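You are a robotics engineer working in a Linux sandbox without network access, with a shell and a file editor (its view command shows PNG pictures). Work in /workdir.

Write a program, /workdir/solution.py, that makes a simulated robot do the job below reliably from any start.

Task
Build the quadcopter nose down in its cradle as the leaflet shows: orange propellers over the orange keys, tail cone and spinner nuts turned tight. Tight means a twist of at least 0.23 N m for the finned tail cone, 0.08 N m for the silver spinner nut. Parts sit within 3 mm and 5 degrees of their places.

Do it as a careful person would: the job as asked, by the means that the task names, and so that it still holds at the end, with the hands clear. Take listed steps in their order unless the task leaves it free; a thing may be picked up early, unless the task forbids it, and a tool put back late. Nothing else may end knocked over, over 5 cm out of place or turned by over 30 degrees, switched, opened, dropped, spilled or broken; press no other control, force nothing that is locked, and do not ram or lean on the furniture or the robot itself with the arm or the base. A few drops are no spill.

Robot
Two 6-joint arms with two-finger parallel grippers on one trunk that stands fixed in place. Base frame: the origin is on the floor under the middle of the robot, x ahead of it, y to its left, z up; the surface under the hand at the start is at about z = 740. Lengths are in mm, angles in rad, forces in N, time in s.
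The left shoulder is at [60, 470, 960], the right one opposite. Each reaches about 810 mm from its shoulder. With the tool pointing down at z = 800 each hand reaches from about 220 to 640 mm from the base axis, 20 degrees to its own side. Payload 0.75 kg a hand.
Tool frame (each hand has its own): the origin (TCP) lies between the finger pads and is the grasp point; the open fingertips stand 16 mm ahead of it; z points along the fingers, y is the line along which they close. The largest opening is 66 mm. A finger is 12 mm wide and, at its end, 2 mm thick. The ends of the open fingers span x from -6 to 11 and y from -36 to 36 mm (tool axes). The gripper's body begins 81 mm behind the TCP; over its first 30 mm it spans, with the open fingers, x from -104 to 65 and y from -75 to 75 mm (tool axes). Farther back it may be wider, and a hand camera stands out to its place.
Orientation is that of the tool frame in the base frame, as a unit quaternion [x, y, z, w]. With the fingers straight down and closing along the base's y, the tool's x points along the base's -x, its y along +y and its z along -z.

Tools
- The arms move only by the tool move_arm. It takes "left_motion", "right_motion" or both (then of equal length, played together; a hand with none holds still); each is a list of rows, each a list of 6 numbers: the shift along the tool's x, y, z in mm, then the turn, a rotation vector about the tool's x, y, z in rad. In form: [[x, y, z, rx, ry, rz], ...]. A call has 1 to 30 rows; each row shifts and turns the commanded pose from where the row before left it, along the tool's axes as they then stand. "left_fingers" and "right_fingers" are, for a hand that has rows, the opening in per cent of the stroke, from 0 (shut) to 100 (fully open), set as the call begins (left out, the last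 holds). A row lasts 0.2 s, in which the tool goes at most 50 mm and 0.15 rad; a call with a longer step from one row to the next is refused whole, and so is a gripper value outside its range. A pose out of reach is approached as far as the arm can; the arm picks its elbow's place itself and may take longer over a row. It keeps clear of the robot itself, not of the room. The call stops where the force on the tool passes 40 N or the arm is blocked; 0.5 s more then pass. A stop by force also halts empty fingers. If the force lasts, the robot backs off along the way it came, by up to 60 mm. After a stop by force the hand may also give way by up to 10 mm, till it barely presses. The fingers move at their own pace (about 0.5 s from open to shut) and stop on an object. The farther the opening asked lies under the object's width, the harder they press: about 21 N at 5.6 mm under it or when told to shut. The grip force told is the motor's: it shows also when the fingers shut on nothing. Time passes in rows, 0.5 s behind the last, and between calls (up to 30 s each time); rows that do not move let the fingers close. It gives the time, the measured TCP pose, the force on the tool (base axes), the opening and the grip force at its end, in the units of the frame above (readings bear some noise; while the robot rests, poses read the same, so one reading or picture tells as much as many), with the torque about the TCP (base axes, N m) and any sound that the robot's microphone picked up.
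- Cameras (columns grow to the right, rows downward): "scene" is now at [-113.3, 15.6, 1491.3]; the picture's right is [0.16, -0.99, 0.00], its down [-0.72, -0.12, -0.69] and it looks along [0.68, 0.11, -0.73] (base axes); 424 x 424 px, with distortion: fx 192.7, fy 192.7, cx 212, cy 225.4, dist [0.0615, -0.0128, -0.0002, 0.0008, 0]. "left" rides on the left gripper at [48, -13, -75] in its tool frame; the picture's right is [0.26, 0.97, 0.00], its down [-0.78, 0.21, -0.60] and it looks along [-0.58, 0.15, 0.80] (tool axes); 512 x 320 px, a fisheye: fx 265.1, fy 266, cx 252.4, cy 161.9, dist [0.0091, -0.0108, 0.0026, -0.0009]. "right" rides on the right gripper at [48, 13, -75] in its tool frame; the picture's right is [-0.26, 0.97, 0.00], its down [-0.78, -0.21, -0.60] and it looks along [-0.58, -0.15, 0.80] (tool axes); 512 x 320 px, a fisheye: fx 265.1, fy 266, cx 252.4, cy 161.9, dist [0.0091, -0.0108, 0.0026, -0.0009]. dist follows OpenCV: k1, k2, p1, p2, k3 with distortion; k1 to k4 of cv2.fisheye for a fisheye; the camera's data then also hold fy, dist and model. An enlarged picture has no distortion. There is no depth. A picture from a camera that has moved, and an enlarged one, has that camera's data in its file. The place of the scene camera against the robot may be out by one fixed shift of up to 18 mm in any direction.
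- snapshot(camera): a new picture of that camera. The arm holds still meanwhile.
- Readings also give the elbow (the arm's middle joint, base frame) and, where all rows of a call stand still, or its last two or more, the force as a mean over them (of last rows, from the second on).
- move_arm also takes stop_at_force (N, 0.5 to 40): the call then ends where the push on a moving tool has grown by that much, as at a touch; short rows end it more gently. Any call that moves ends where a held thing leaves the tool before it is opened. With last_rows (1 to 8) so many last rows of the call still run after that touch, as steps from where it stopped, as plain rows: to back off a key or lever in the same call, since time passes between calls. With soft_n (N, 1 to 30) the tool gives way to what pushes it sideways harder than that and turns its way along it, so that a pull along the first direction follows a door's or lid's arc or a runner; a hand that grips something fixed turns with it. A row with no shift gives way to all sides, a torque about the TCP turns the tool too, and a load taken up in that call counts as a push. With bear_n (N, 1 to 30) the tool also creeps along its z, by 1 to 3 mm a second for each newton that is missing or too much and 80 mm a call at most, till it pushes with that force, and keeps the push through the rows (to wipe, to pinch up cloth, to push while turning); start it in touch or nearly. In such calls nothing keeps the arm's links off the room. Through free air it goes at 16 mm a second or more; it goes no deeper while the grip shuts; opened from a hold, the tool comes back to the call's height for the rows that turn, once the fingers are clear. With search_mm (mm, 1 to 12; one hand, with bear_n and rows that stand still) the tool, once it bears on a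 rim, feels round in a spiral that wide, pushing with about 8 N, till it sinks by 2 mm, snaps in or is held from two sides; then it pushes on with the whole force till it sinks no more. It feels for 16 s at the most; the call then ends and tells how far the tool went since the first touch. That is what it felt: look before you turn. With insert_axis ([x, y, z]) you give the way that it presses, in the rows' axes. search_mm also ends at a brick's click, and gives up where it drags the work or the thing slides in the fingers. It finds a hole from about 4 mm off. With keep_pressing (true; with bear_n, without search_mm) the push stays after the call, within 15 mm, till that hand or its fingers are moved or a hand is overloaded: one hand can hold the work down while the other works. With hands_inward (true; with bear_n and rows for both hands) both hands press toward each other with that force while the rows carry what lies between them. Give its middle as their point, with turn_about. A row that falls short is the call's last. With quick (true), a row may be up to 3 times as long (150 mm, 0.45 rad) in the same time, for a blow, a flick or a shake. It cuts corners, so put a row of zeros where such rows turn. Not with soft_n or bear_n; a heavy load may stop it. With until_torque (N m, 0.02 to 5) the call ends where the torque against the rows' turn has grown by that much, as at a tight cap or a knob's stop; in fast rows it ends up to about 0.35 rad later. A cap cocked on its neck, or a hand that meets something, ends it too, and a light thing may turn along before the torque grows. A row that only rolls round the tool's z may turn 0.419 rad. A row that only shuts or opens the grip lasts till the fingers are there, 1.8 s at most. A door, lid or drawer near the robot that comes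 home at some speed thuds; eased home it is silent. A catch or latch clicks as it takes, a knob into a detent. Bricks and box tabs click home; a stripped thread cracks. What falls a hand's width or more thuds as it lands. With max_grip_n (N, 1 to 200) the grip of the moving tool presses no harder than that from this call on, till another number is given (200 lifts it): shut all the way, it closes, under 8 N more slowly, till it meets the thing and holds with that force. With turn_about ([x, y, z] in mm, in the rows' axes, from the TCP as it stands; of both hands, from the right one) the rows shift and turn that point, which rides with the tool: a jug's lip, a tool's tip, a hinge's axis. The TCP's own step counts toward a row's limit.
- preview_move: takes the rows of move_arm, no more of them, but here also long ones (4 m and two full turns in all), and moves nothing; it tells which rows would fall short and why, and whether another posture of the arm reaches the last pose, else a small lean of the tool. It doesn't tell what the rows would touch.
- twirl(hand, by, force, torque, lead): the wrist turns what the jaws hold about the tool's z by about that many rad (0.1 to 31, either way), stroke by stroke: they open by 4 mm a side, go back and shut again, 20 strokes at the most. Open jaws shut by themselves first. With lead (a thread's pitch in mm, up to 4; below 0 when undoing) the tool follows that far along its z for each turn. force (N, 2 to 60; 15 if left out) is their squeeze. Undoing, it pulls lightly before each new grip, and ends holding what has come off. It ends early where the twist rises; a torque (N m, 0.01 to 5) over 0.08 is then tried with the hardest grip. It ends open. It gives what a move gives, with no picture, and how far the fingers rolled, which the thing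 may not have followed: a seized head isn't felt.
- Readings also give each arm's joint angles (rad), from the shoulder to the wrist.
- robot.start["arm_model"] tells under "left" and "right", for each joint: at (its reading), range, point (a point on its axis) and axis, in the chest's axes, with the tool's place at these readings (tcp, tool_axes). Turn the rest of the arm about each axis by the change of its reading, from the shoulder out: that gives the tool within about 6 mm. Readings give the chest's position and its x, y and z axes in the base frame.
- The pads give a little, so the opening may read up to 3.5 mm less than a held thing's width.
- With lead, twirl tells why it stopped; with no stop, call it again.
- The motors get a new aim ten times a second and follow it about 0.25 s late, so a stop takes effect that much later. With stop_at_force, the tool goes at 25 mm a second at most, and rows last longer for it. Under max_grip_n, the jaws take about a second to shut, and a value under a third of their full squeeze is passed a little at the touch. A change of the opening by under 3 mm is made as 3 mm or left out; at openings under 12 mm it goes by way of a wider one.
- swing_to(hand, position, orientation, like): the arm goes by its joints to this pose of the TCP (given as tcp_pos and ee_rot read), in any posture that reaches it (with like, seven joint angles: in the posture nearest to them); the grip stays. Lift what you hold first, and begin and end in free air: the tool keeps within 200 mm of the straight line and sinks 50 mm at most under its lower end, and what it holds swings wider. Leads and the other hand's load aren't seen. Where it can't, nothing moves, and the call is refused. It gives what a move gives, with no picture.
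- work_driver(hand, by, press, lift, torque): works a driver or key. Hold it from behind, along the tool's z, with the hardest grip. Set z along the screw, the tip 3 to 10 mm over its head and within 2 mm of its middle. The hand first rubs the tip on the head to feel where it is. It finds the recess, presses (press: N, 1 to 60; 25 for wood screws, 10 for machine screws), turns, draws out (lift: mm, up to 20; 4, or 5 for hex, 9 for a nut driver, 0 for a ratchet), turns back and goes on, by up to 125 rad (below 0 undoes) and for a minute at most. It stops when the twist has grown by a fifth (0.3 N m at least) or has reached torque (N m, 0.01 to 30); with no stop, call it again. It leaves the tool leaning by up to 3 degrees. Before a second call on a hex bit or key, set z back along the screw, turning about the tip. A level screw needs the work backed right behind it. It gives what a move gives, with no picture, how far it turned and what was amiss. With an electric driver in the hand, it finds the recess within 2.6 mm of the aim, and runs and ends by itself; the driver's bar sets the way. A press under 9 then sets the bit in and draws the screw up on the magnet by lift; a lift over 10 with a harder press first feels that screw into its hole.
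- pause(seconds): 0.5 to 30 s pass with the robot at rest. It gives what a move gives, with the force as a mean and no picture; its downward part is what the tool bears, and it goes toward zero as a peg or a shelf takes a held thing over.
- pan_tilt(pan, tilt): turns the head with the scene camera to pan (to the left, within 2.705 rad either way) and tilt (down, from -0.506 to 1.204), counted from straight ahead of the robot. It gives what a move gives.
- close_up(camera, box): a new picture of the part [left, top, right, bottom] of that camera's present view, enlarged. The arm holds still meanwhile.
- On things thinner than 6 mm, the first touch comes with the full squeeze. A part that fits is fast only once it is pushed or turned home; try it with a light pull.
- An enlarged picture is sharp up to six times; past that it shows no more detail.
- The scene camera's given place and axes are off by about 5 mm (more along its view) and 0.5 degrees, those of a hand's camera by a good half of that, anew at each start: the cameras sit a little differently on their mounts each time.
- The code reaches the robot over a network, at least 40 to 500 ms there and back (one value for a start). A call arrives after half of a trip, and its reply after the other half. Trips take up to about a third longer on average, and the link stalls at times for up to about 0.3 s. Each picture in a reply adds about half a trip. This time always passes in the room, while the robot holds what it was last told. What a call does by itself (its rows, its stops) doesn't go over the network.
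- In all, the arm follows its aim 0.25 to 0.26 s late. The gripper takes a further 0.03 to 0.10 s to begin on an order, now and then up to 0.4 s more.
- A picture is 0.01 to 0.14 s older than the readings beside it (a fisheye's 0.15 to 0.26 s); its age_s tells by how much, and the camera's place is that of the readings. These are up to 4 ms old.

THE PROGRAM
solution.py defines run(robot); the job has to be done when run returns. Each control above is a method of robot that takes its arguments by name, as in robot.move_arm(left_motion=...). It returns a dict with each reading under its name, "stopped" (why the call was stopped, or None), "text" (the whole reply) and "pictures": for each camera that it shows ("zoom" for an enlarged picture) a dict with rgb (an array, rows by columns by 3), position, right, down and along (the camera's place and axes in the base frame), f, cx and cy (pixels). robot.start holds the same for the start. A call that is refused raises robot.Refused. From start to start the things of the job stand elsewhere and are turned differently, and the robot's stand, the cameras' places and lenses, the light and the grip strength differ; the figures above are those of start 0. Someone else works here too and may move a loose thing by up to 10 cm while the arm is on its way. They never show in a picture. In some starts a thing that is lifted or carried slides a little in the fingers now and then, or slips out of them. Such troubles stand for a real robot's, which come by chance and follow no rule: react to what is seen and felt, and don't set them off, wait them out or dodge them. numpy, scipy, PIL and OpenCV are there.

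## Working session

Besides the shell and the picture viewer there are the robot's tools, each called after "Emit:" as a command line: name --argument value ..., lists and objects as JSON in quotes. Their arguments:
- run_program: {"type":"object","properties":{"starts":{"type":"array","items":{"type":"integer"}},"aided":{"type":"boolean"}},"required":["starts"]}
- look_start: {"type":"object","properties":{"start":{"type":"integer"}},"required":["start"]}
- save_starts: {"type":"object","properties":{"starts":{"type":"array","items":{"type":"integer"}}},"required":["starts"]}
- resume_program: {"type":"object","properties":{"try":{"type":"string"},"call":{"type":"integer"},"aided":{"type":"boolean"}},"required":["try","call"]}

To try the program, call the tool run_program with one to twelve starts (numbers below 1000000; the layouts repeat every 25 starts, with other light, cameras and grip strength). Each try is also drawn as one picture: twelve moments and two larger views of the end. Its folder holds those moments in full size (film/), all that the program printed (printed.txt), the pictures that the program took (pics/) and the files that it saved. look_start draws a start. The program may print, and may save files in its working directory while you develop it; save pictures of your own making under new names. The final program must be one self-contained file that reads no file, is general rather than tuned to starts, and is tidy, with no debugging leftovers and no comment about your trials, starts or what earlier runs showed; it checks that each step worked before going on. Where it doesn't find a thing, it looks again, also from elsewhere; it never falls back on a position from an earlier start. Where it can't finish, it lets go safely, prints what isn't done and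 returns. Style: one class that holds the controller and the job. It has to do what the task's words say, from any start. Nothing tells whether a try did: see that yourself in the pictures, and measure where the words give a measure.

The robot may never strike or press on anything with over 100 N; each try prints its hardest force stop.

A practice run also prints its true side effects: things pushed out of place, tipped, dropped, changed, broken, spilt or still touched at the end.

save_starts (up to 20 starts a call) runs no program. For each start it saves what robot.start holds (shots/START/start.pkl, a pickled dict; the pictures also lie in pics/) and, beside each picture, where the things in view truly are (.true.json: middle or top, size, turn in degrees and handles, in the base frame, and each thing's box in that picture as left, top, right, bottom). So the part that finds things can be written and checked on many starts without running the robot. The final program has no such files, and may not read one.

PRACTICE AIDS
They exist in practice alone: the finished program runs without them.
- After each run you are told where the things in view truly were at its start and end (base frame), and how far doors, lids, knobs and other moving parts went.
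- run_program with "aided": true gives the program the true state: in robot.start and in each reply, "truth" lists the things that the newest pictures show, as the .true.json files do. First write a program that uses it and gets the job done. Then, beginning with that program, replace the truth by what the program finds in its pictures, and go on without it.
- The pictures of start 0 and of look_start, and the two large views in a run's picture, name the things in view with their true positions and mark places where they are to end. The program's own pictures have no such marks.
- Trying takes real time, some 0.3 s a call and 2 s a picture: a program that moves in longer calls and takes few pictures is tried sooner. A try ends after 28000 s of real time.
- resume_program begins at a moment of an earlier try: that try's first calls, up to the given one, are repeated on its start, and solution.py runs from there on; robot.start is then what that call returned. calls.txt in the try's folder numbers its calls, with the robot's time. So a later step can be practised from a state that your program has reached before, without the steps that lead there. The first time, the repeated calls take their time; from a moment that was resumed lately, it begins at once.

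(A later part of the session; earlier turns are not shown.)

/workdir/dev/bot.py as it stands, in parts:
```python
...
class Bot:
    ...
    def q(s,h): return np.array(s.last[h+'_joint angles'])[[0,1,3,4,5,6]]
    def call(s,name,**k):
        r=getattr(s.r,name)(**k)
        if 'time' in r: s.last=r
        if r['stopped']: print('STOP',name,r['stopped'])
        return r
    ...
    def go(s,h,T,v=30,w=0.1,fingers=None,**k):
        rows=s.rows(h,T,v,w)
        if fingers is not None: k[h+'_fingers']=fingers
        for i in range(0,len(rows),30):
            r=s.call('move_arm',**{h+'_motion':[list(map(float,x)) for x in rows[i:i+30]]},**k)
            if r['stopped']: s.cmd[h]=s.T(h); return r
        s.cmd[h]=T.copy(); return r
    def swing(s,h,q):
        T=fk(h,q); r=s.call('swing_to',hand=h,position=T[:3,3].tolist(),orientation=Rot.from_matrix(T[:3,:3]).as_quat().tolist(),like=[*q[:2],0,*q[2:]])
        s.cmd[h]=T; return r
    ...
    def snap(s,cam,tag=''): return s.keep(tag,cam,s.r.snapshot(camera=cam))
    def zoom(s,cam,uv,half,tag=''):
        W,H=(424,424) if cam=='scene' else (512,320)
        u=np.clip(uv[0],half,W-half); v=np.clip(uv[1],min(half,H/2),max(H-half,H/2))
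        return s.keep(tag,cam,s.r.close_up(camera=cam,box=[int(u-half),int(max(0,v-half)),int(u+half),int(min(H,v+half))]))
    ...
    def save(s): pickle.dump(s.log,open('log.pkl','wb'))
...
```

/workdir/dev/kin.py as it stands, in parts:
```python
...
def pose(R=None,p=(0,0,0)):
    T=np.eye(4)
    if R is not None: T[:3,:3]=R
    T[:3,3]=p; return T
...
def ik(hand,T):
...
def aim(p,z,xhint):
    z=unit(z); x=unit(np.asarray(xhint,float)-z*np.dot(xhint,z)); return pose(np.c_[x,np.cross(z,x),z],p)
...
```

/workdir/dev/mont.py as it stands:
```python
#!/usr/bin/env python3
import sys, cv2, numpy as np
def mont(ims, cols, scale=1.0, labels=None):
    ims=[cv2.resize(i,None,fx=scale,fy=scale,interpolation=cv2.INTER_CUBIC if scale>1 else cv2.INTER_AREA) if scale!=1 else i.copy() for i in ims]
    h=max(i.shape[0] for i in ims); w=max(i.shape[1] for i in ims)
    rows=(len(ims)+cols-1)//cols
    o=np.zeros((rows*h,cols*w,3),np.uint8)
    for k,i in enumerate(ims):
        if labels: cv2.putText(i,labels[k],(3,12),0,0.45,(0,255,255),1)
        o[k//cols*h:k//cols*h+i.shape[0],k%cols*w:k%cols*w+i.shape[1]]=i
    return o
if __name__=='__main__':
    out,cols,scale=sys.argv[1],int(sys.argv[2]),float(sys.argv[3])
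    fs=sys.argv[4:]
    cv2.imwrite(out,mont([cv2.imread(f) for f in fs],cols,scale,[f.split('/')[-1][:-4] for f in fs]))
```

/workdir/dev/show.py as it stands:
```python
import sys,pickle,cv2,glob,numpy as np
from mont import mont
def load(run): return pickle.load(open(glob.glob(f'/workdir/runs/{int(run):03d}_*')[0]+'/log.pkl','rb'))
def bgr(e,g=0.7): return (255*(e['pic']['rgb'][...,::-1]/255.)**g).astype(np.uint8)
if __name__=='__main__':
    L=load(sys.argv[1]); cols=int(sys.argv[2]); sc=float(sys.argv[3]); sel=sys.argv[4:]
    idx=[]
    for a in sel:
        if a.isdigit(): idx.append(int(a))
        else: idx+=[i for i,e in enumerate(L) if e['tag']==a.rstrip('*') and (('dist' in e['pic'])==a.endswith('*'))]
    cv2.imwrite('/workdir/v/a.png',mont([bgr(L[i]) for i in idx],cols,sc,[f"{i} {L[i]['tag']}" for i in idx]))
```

View /workdir/v/a.png

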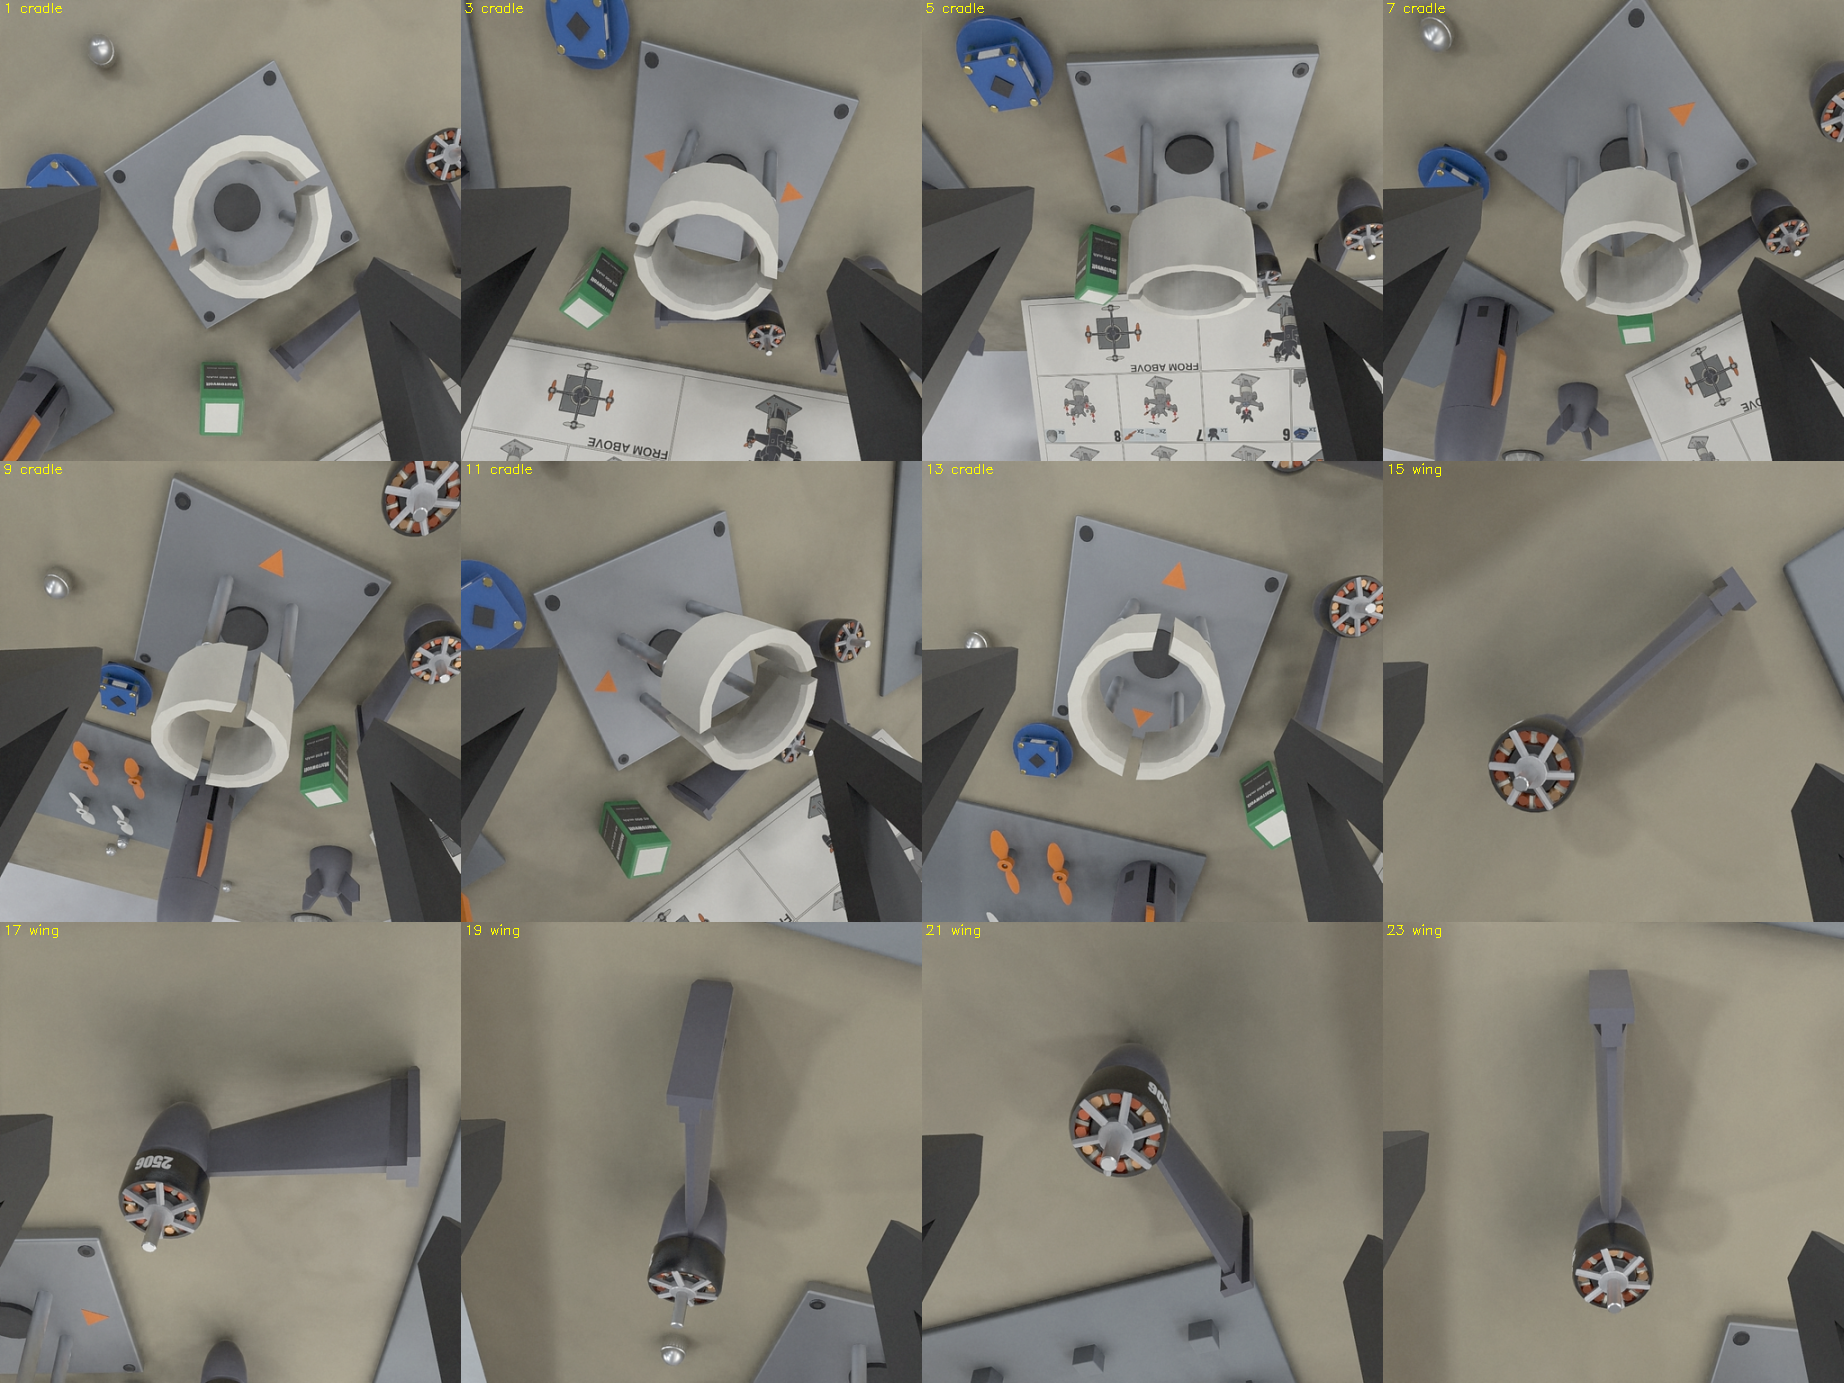

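```bash
cd /workdir; python3 dev/show.py 4 5 0.72 ctrl nut fus cone pack 'cradle*' && python3 -c "
import cv2; i=cv2.imread('/workdir/v/a.png'); cv2.imwrite('/workdir/v/a.png',i[:369*3])"
```

```text
(no output)
```

View /workdir/v/a.png

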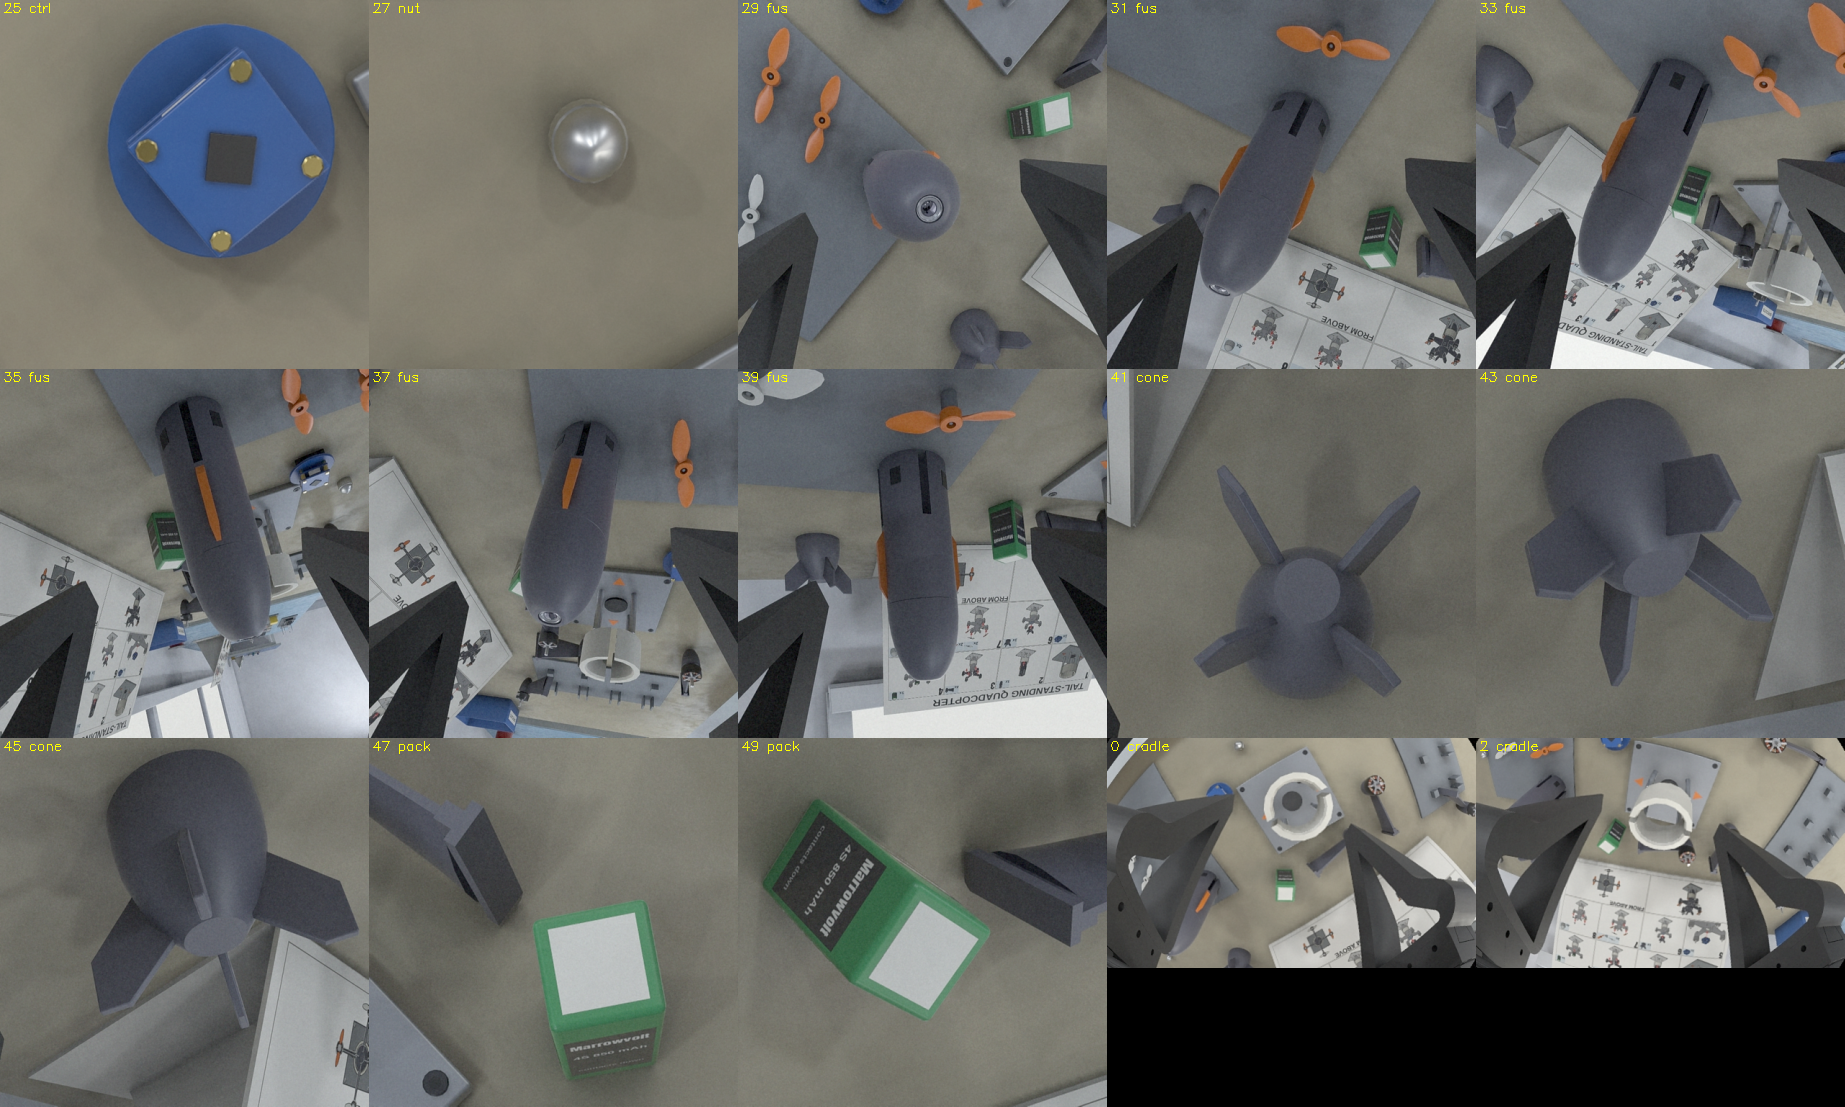

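```bash
cd /workdir; cat > solution.py <<'E'
import sys; sys.path.insert(0,'/workdir/dev')
from bot import *
np.set_printoptions(precision=2,suppress=True)
def run(robot):
    b=Bot(robot)
    down=lambda p: aim(p,[0,0,-1],[-1,0,0])
    b.go('right',down([300,-350,1100]))
    b.go('left',down([300,250,1100]))
    for h in ('left','right'):
      for o in (100,50,10,0):
        b.go(h,b.cmd[h],fingers=o); b.call('pause',seconds=0.5)
        print(h,o,b.last[h+'_grip_width'],b.last[h+'_gripper_force'])
        b.snap(h,'fing'); b.zoom(h,(256,160),160 if o>40 else 80,'fing')
    b.go('left',b.cmd['left'],fingers=100)
    # the left gripper, side on to the scene camera
    p=b.snap('scene','s')
    P=p['position']+p['along']*520
    def szoom(P,half,tag):
        p=b.snap('scene','s'); d=P-p['position']
        b.zoom('scene',(p['cx']+p['f']*(d@p['right'])/(d@p['along']),p['cy']+p['f']*(d@p['down'])/(d@p['along'])),half,tag)
    for k,xh in enumerate([-p['along'],p['down'],-p['down']]):
        T=aim(P+p['right']*100,p['right'],xh); qs=ik('left',T); print(T[:3,3],qs)
        if not qs: continue
        try: b.swing('left',qs[0])
        except robot.Refused as e: print(e); continue
        szoom(P,65,'grip'); szoom(P+p['right']*50,36,'grip')
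    b.swing('left',ik('left',down([420,200,1050]))[0])
    b.go('left',b.cmd['left'],fingers=0)
    def rep(t):
        T=b.T('left'); print(t,'read',T[:3,3],'err',T[:3,3]-b.cmd['left'][:3,3],'dq',1000*(b.q('left')-min(ik('left',b.cmd['left']),key=lambda x:abs(x-b.q('left')).sum())),'F',b.last['left_ft_force'],b.last['left_wrist_torque'])
    rep('')
    for ax,n in ((0,1),(0,-1),(2,1),(2,-1),(1,1),(1,-1)):
        for i in range(5):
            T=b.cmd['left'].copy(); T[ax,3]+=2*n; b.go('left',T); rep(f'{ax} {n}')
    b.call('pause',seconds=3); rep('pause')
    # touch the cradle's rim
    b.go('left',down([439,184,900])); rep('above')
    b.go('left',down([408,148,900])); rep('above'); b.snap('left','rim')
    T0=b.cmd['left'].copy()
    r=b.go('left',down([408,148,840]),v=5,stop_at_force=6); rep('touch'); print(r['text'][:300])
    b.snap('left','rim')
    for i in range(3):
        b.go('left',b.cmd['left']@pose(p=[0,0,2])); rep('press')
    b.go('left',T0); rep('back')
    b.save()
E
```

```text
(no output)
```

Emit:
run_program --starts '[0]' --aided true

```text
start 0: the program ran to its end; ended at 78 s after 93 calls; force stops 0; side effects: none; picture: runs/005_start0/film.png
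truly, at the start (base frame, mm): keyed fuselage middle [483.0, -61.0, 832.0], turned -90.0 degrees; green slim pack middle [548.0, 71.0, 770.0], turned 57.0 degrees; round controller middle [372.0, 56.0, 753.0], turned -172.0 degrees; motor wing middle [306.0, 296.0, 775.0], turned -82.0 degrees; orange propeller middle [353.0, -62.0, 761.0], turned -70.0 degrees; motor wing middle [594.0, 470.0, 777.0], turned 45.0 degrees; white propeller middle [354.0, -169.0, 761.0], turned -70.0 degrees; motor wing middle [513.0, 271.0, 775.0], turned -178.0 degrees; orange propeller middle [403.0, -62.0, 761.0], turned -70.0 degrees; motor wing middle [542.0, 173.0, 775.0], turned 101.0 degrees; white propeller middle [404.0, -169.0, 761.0], turned -70.0 degrees; finned tail cone middle [676.0, -133.0, 775.0], turned -110.0 degrees; silver spinner nut middle [599.0, -335.0, 749.0], turned -121.0 degrees; silver spinner nut middle [319.0, 125.0, 749.0], turned -112.0 degrees; silver spinner nut middle [400.0, -314.0, 749.0], turned 31.0 degrees; silver spinner nut middle [413.0, -254.0, 755.0], turned -63.0 degrees
truly, at the end (base frame, mm): keyed fuselage middle [483.0, -61.0, 832.0], turned -90.0 degrees; green slim pack middle [548.0, 71.0, 770.0], turned 57.0 degrees; round controller middle [372.0, 56.0, 753.0], turned -172.0 degrees; motor wing middle [306.0, 296.0, 775.0], turned -82.0 degrees; orange propeller middle [353.0, -62.0, 761.0], turned -70.0 degrees; motor wing middle [594.0, 470.0, 777.0], turned 45.0 degrees; white propeller middle [354.0, -169.0, 761.0], turned -70.0 degrees; motor wing middle [513.0, 271.0, 775.0], turned -178.0 degrees; orange propeller middle [403.0, -62.0, 761.0], turned -70.0 degrees; motor wing middle [542.0, 173.0, 775.0],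 turned 101.0 degrees; white propeller middle [404.0, -169.0, 761.0], turned -70.0 degrees; finned tail cone middle [676.0, -133.0, 775.0], turned -110.0 degrees; silver spinner nut middle [319.0, 125.0, 749.0], turned -112.0 degrees; silver spinner nut middle [400.0, -314.0, 749.0], turned 31.0 degrees; silver spinner nut middle [413.0, -254.0, 755.0], turned -63.0 degrees; craft parts holder middle [384.0, -137.0, 752.0], turned -90.0 degrees
1 read [ 419.9  203.8 1035.6] err [ -0.1  -4.2 -14.4] dq [ 7.87 32.01  1.85 -2.   -1.45  7.87] F [3.7, -3.3, 1.9] [-0.02, 0.03, 0.06]
1 1 read [ 420.7  206.2 1036.5] err [  0.7  -3.8 -13.5] dq [ 6.51 32.54 -3.88 -2.    0.75  6.51] F [3.5, -2.7, 0.8] [0.02, -0.02, 0.04]
1 -1 read [ 420.3  206.6 1036.4] err [  0.3  -1.4 -13.6] dq [ 2.87 26.01  6.85 -2.   -1.45  2.87] F [4.7, -3.0, 1.7] [0.04, 0.04, 0.06]
1 -1 read [ 420.4  206.8 1036.4] err [  0.4   0.8 -13.6] dq [-0.75 21.44 13.65 -2.   -3.69 -0.75] F [1.1, 0.1, -0.6] [-0.04, -0.03, -0.02]
1 -1 read [ 420.3  206.6 1037.6] err [  0.3   2.6 -12.4] dq [-4.35 16.83 15.55 -2.   -2.97 -4.35] F [-1.0, 1.5, -2.5] [-0.01, -0.03, -0.04]
1 -1 read [ 419.9  205.2 1039.4] err [ -0.1   3.2 -10.6] dq [-4.94 12.17 16.52 -2.   -1.29 -2.94] F [-2.0, 2.0, -1.0] [-0.03, -0.03, -0.06]
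1 -1 read [ 419.6  204.2 1039.8] err [ -0.4   4.2 -10.2] dq [-6.5   7.47 22.58 -2.   -3.65 -4.5 ] F [-2.3, 0.6, -1.2] [0.01, 0.02, -0.05]
pause read [ 419.9  203.7 1040.1] err [-0.1  3.7 -9.9] dq [-6.5   9.47 20.58 -2.   -5.65 -4.5 ] F [-2.0, 2.4, 0.2] [0.0, 0.02, -0.02]
above read [439.4 187.3 895.3] err [ 0.4  3.3 -4.7] dq [-4.45  7.89  3.68 -2.   -1.16 -2.45] F [1.4, -0.1, -0.3] [0.0, 0.01, -0.01]
above read [406.7 150.3 893.3] err [-1.3  2.3 -6.7] dq [-1.61 10.12  6.93 -2.   -4.65 -4.61] F [0.6, -0.6, 0.7] [-0.01, -0.03, -0.06]
STOP move_arm stopped in row 8 (left hand): the force on the tool changed by as much as was asked; the commanded pose now lies on the row's line, as far along as the tool got
touch read [406.3 150.  866.3] err [0. 0. 0.] dq [-1.18  3.2  -2.37  0.61  1.44 -1.43] F [-0.8, 0.4, 0.2] [-0.01, -0.07, 0.01]
time: 74.5
left_tcp_pos: [406.3, 150.0, 866.3]
left_ee_rot: [0.0, 1.0, 0.005, -0.005]
left_ft_force: [-0.8, 0.4, 0.2]
left_wrist_torque: [-0.01, -0.07, 0.01]
left_grip_width: 0.0
left_gripper_force: 16.3
left_joint angles: [0.745, 0.524, 0.0, 1.475, 0.0, 1.159, 0.745]
left_elbow: [208.1, 332.9, 1190
press read [404.9 151.4 866.5] err [-1.38  1.38  2.2 ] dq [-1.18  0.45 -4.91  0.61 18.74 -1.43] F [-2.4, 2.7, 0.5] [-0.01, 0.01, 0.01]
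press read [405.3 151.  866.4] err [-0.96  0.96  4.1 ] dq [-1.18 -2.34 -7.4   0.61 21.01 -1.43] F [-2.3, 2.6, 2.2] [0.0, 0.02, 0.0]
press read [405.4 151.  866.3] err [-0.84  0.94  6.  ] dq [-1.17 -5.16 -9.85  0.61 26.28 -1.43] F [-2.6, 2.7, 6.4] [0.06, 0.05, 0.02]
back read [404.1 152.1 890.4] err [-3.9  4.1 -9.6] dq [-1.61 15.12  8.93 -0.    9.35 -1.61] F [0.4, 0.6, -1.6] [-0.05, -0.01, -0.01]
```

```bash
cd /workdir; head -42 runs/005_start0/printed.txt | cut -c1-170; python3 dev/show.py 5 4 0.9 grip 1 3 5 7 9 15
```

```text
left 100 66.0 0.1
left 50 33.0 0.1
left 10 6.1 0.1
left 0 0.0 16.8
right 100 66.0 0.0
right 50 33.0 0.1
right 10 6.1 0.1
right 0 0.0 16.5
[ 256.11  -24.39 1114.04] [array([ 1.07,  0.05,  2.01,  2.5 ,  0.59, -0.21]), array([ 1.07,  0.05,  2.01, -0.64, -0.59,  2.93])]
[ 256.11  -24.39 1114.04] [array([ 1.07,  0.05,  2.01,  2.5 ,  0.59, -1.78]), array([ 1.07,  0.05,  2.01, -0.64, -0.59,  1.36])]
[ 256.11  -24.39 1114.04] [array([1.07, 0.05, 2.01, 2.5 , 0.59, 1.36]), array([ 1.07,  0.05,  2.01, -0.64, -0.59, -1.78])]
 read [ 416.5  199.3 1041.7] err [-3.5 -0.7 -8.3] dq [ 5.5   7.47 16.58 -2.   -1.65  5.5 ] F [-3.6, 2.0, -1.6] [-0.03, -0.03, 0.06]
0 1 read [ 418.6  199.5 1042.2] err [-3.4 -0.5 -7.8] dq [ 7.16  7.15 16.11 -2.   -1.85  5.16] F [-3.1, 2.6, -1.3] [-0.04, 0.0, 0.06]
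0 1 read [ 420.8  199.1 1042. ] err [-3.2 -0.9 -8. ] dq [ 7.79  8.78 14.75 -2.   -1.13  5.79] F [-3.1, 2.6, -1.9] [-0.02, 0.01, 0.09]
0 1 read [ 421.7  199.3 1041.5] err [-4.3 -0.7 -8.5] dq [ 6.41  4.35 21.52 -2.   -4.46  6.41] F [-4.2, 2.3, -2.2] [-0.05, -0.04, 0.02]
0 1 read [ 424.1  198.5 1042.2] err [-3.9 -1.5 -7.8] dq [ 8.02  6.87 15.41 -2.   -0.87  8.02] F [-3.6, 2.4, -1.6] [-0.05, 0.01, 0.01]
0 1 read [ 426.   198.7 1042. ] err [-4.  -1.3 -8. ] dq [ 8.6   5.33 18.42 -2.   -3.34  8.6 ] F [-3.2, 2.4, -2.4] [-0.07, -0.01, 0.05]
0 -1 read [ 426.3  198.8 1041.8] err [-1.7 -1.2 -8.2] dq [ 6.02 13.87  8.41 -2.    0.13  6.02] F [-0.2, 0.5, 0.2] [0.0, -0.01, 0.0]
0 -1 read [ 425.6  199.3 1040. ] err [ -0.4  -0.7 -10. ] dq [ 3.41 20.35  3.52 -2.    0.54  3.41] F [3.6, -1.7, 1.6] [0.01, 0.0, 0.01]
0 -1 read [ 424.8  199.7 1037.6] err [  0.8  -0.3 -12.4] dq [ 0.79 24.78  2.75 -2.    1.87  0.79] F [3.9, -2.9, 1.4] [-0.01, 0.07, -0.06]
0 -1 read [ 424.2  200.1 1035.9] err [  2.2   0.1 -14.1] dq [-1.84 29.15  2.11 -2.    2.15 -1.84] F [4.8, -2.9, 1.7] [0.01, 0.02, -0.05]
0 -1 read [ 423.4  200.7 1036. ] err [  3.4   0.7 -14. ] dq [-4.5  32.47 -0.42 -2.    1.35 -4.5 ] F [4.6, -2.6, 1.2] [0.01, 0.07, -0.02]
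2 1 read [ 422.5  201.4 1036.6] err [  2.5   1.4 -15.4] dq [-4.5  29.82  7.25 -2.   -1.67 -2.5 ] F [2.7, -1.3, 0.1] [-0.05, -0.01, -0.05]
2 1 read [ 421.8  202.  1037. ] err [  1.8   2.  -17. ] dq [-4.5  29.11 15.01 -2.   -3.72 -2.5 ] F [-0.2, 0.2, -1.7] [-0.02, -0.05, -0.04]
2 1 read [ 421.3  202.  1039.5] err [  1.3   2.  -16.5] dq [-4.5  28.34 13.87 -2.   -1.81 -2.5 ] F [-0.1, 1.2, -1.5] [-0.01, 0.0, -0.05]
2 1 read [ 421.7  201.8 1042.2] err [  1.7   1.8 -15.8] dq [-4.5  25.51 12.83 -2.   -1.93 -2.5 ] F [-0.9, 0.2, -2.3] [-0.02, -0.02, -0.07]
2 1 read [ 421.2  201.8 1044.2] err [  1.2   1.8 -15.8] dq [-4.5  24.62 13.89 -2.   -3.09 -2.5 ] F [-1.2, 0.9, -1.1] [-0.02, -0.02, -0.06]
2 -1 read [ 421.7  201.4 1044.5] err [  1.7   1.4 -13.5] dq [-4.5  25.51  5.83 -2.    3.07 -2.5 ] F [0.8, -0.5, -0.3] [-0.01, 0.02, -0.05]
2 -1 read [ 422.8  200.6 1044.5] err [  2.8   0.6 -11.5] dq [-4.5  26.34 -2.13 -2.    1.19 -2.5 ] F [2.8, -2.8, 1.1] [0.01, 0.0, -0.01]
2 -1 read [ 422.6  200.6 1042.8] err [  2.6   0.6 -11.2] dq [-4.5  27.11 -2.99 -2.    5.28 -2.5 ] F [4.1, -3.3, 0.7] [0.02, 0.02, -0.04]
2 -1 read [ 422.9  200.4 1040.6] err [  2.9   0.4 -11.4] dq [-4.5  27.82 -3.75 -2.    3.33 -1.5 ] F [2.7, -3.3, 2.0] [0.03, 0.04, -0.02]
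2 -1 read [ 422.6  200.5 1036.3] err [  2.6   0.5 -13.7] dq [-4.5  28.47  2.58 -2.   -1.65 -1.5 ] F [3.7, -2.4, 0.6] [0.02, 0.02, 0.0]
1 1 read [ 422.1  201.1 1035. ] err [  2.1  -0.9 -15. ] dq [ 1.06 32.17  2.52 -2.   -3.29  2.06] F [4.3, -2.4, 0.7] [-0.01, 0.07, -0.06]
1 1 read [ 420.4  202.1 1034.6] err [  0.4  -1.9 -15.4] dq [ 4.65 29.83  8.55 -2.   -3.97  5.65] F [3.8, -2.6, 0.4] [0.01, 0.01, 0.06]
1 1 read [ 419.8  202.7 1035.2] err [ -0.2  -3.3 -14.8] dq [ 6.25 30.44  4.65 -2.   -3.69  8.25] F [4.7, -3.2, 2.2] [0.04, 0.0, 0.03]
1 1 read [ 419.9  203.8 1035.6] err [ -0.1  -4.2 -14.4] dq [ 7.87 32.01  1.85 -2.   -1.45  7.87] F [3.7, -3.3, 1.9] [-0.02, 0.03, 0.06]
1 1 read [ 420.7  206.2 1036.5] err [  0.7  -3.8 -13.5] dq [ 6.51 32.54 -3.88 -2.    0.75  6.51] F [3.5, -2.7, 0.8] [0.02, -0.02, 0.04]
1 -1 read [ 420.3  206.6 1036.4] err [  0.3  -1.4 -13.6] dq [ 2.87 26.01  6.85 -2.   -1.45  2.87] F [4.7, -3.0, 1.7] [0.04, 0.04, 0.06]
1 -1 read [ 420.4  206.8 1036.4] err [  0.4   0.8 -13.6] dq [-0.75 21.44 13.65 -2.   -3.69 -0.75] F [1.1, 0.1, -0.6] [-0.04, -0.03, -0.02]
1 -1 read [ 420.3  206.6 1037.6] err [  0.3   2.6 -12.4] dq [-4.35 16.83 15.55 -2.   -2.97 -4.35] F [-1.0, 1.5, -2.5] [-0.01, -0.03, -0.04]
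1 -1 read [ 419.9  205.2 1039.4] err [ -0.1   3.2 -10.6] dq [-4.94 12.17 16.52 -2.   -1.29 -2.94] F [-2.0, 2.0, -1.0] [-0.03, -0.03, -0.06]
1 -1 read [ 419.6  204.2 1039.8] err [ -0.4   4.2 -10.2] dq [-6.5   7.47 22.58 -2.   -3.65 -4.5 ] F [-2.3, 0.6, -1.2] [0.01, 0.02, -0.05]
```

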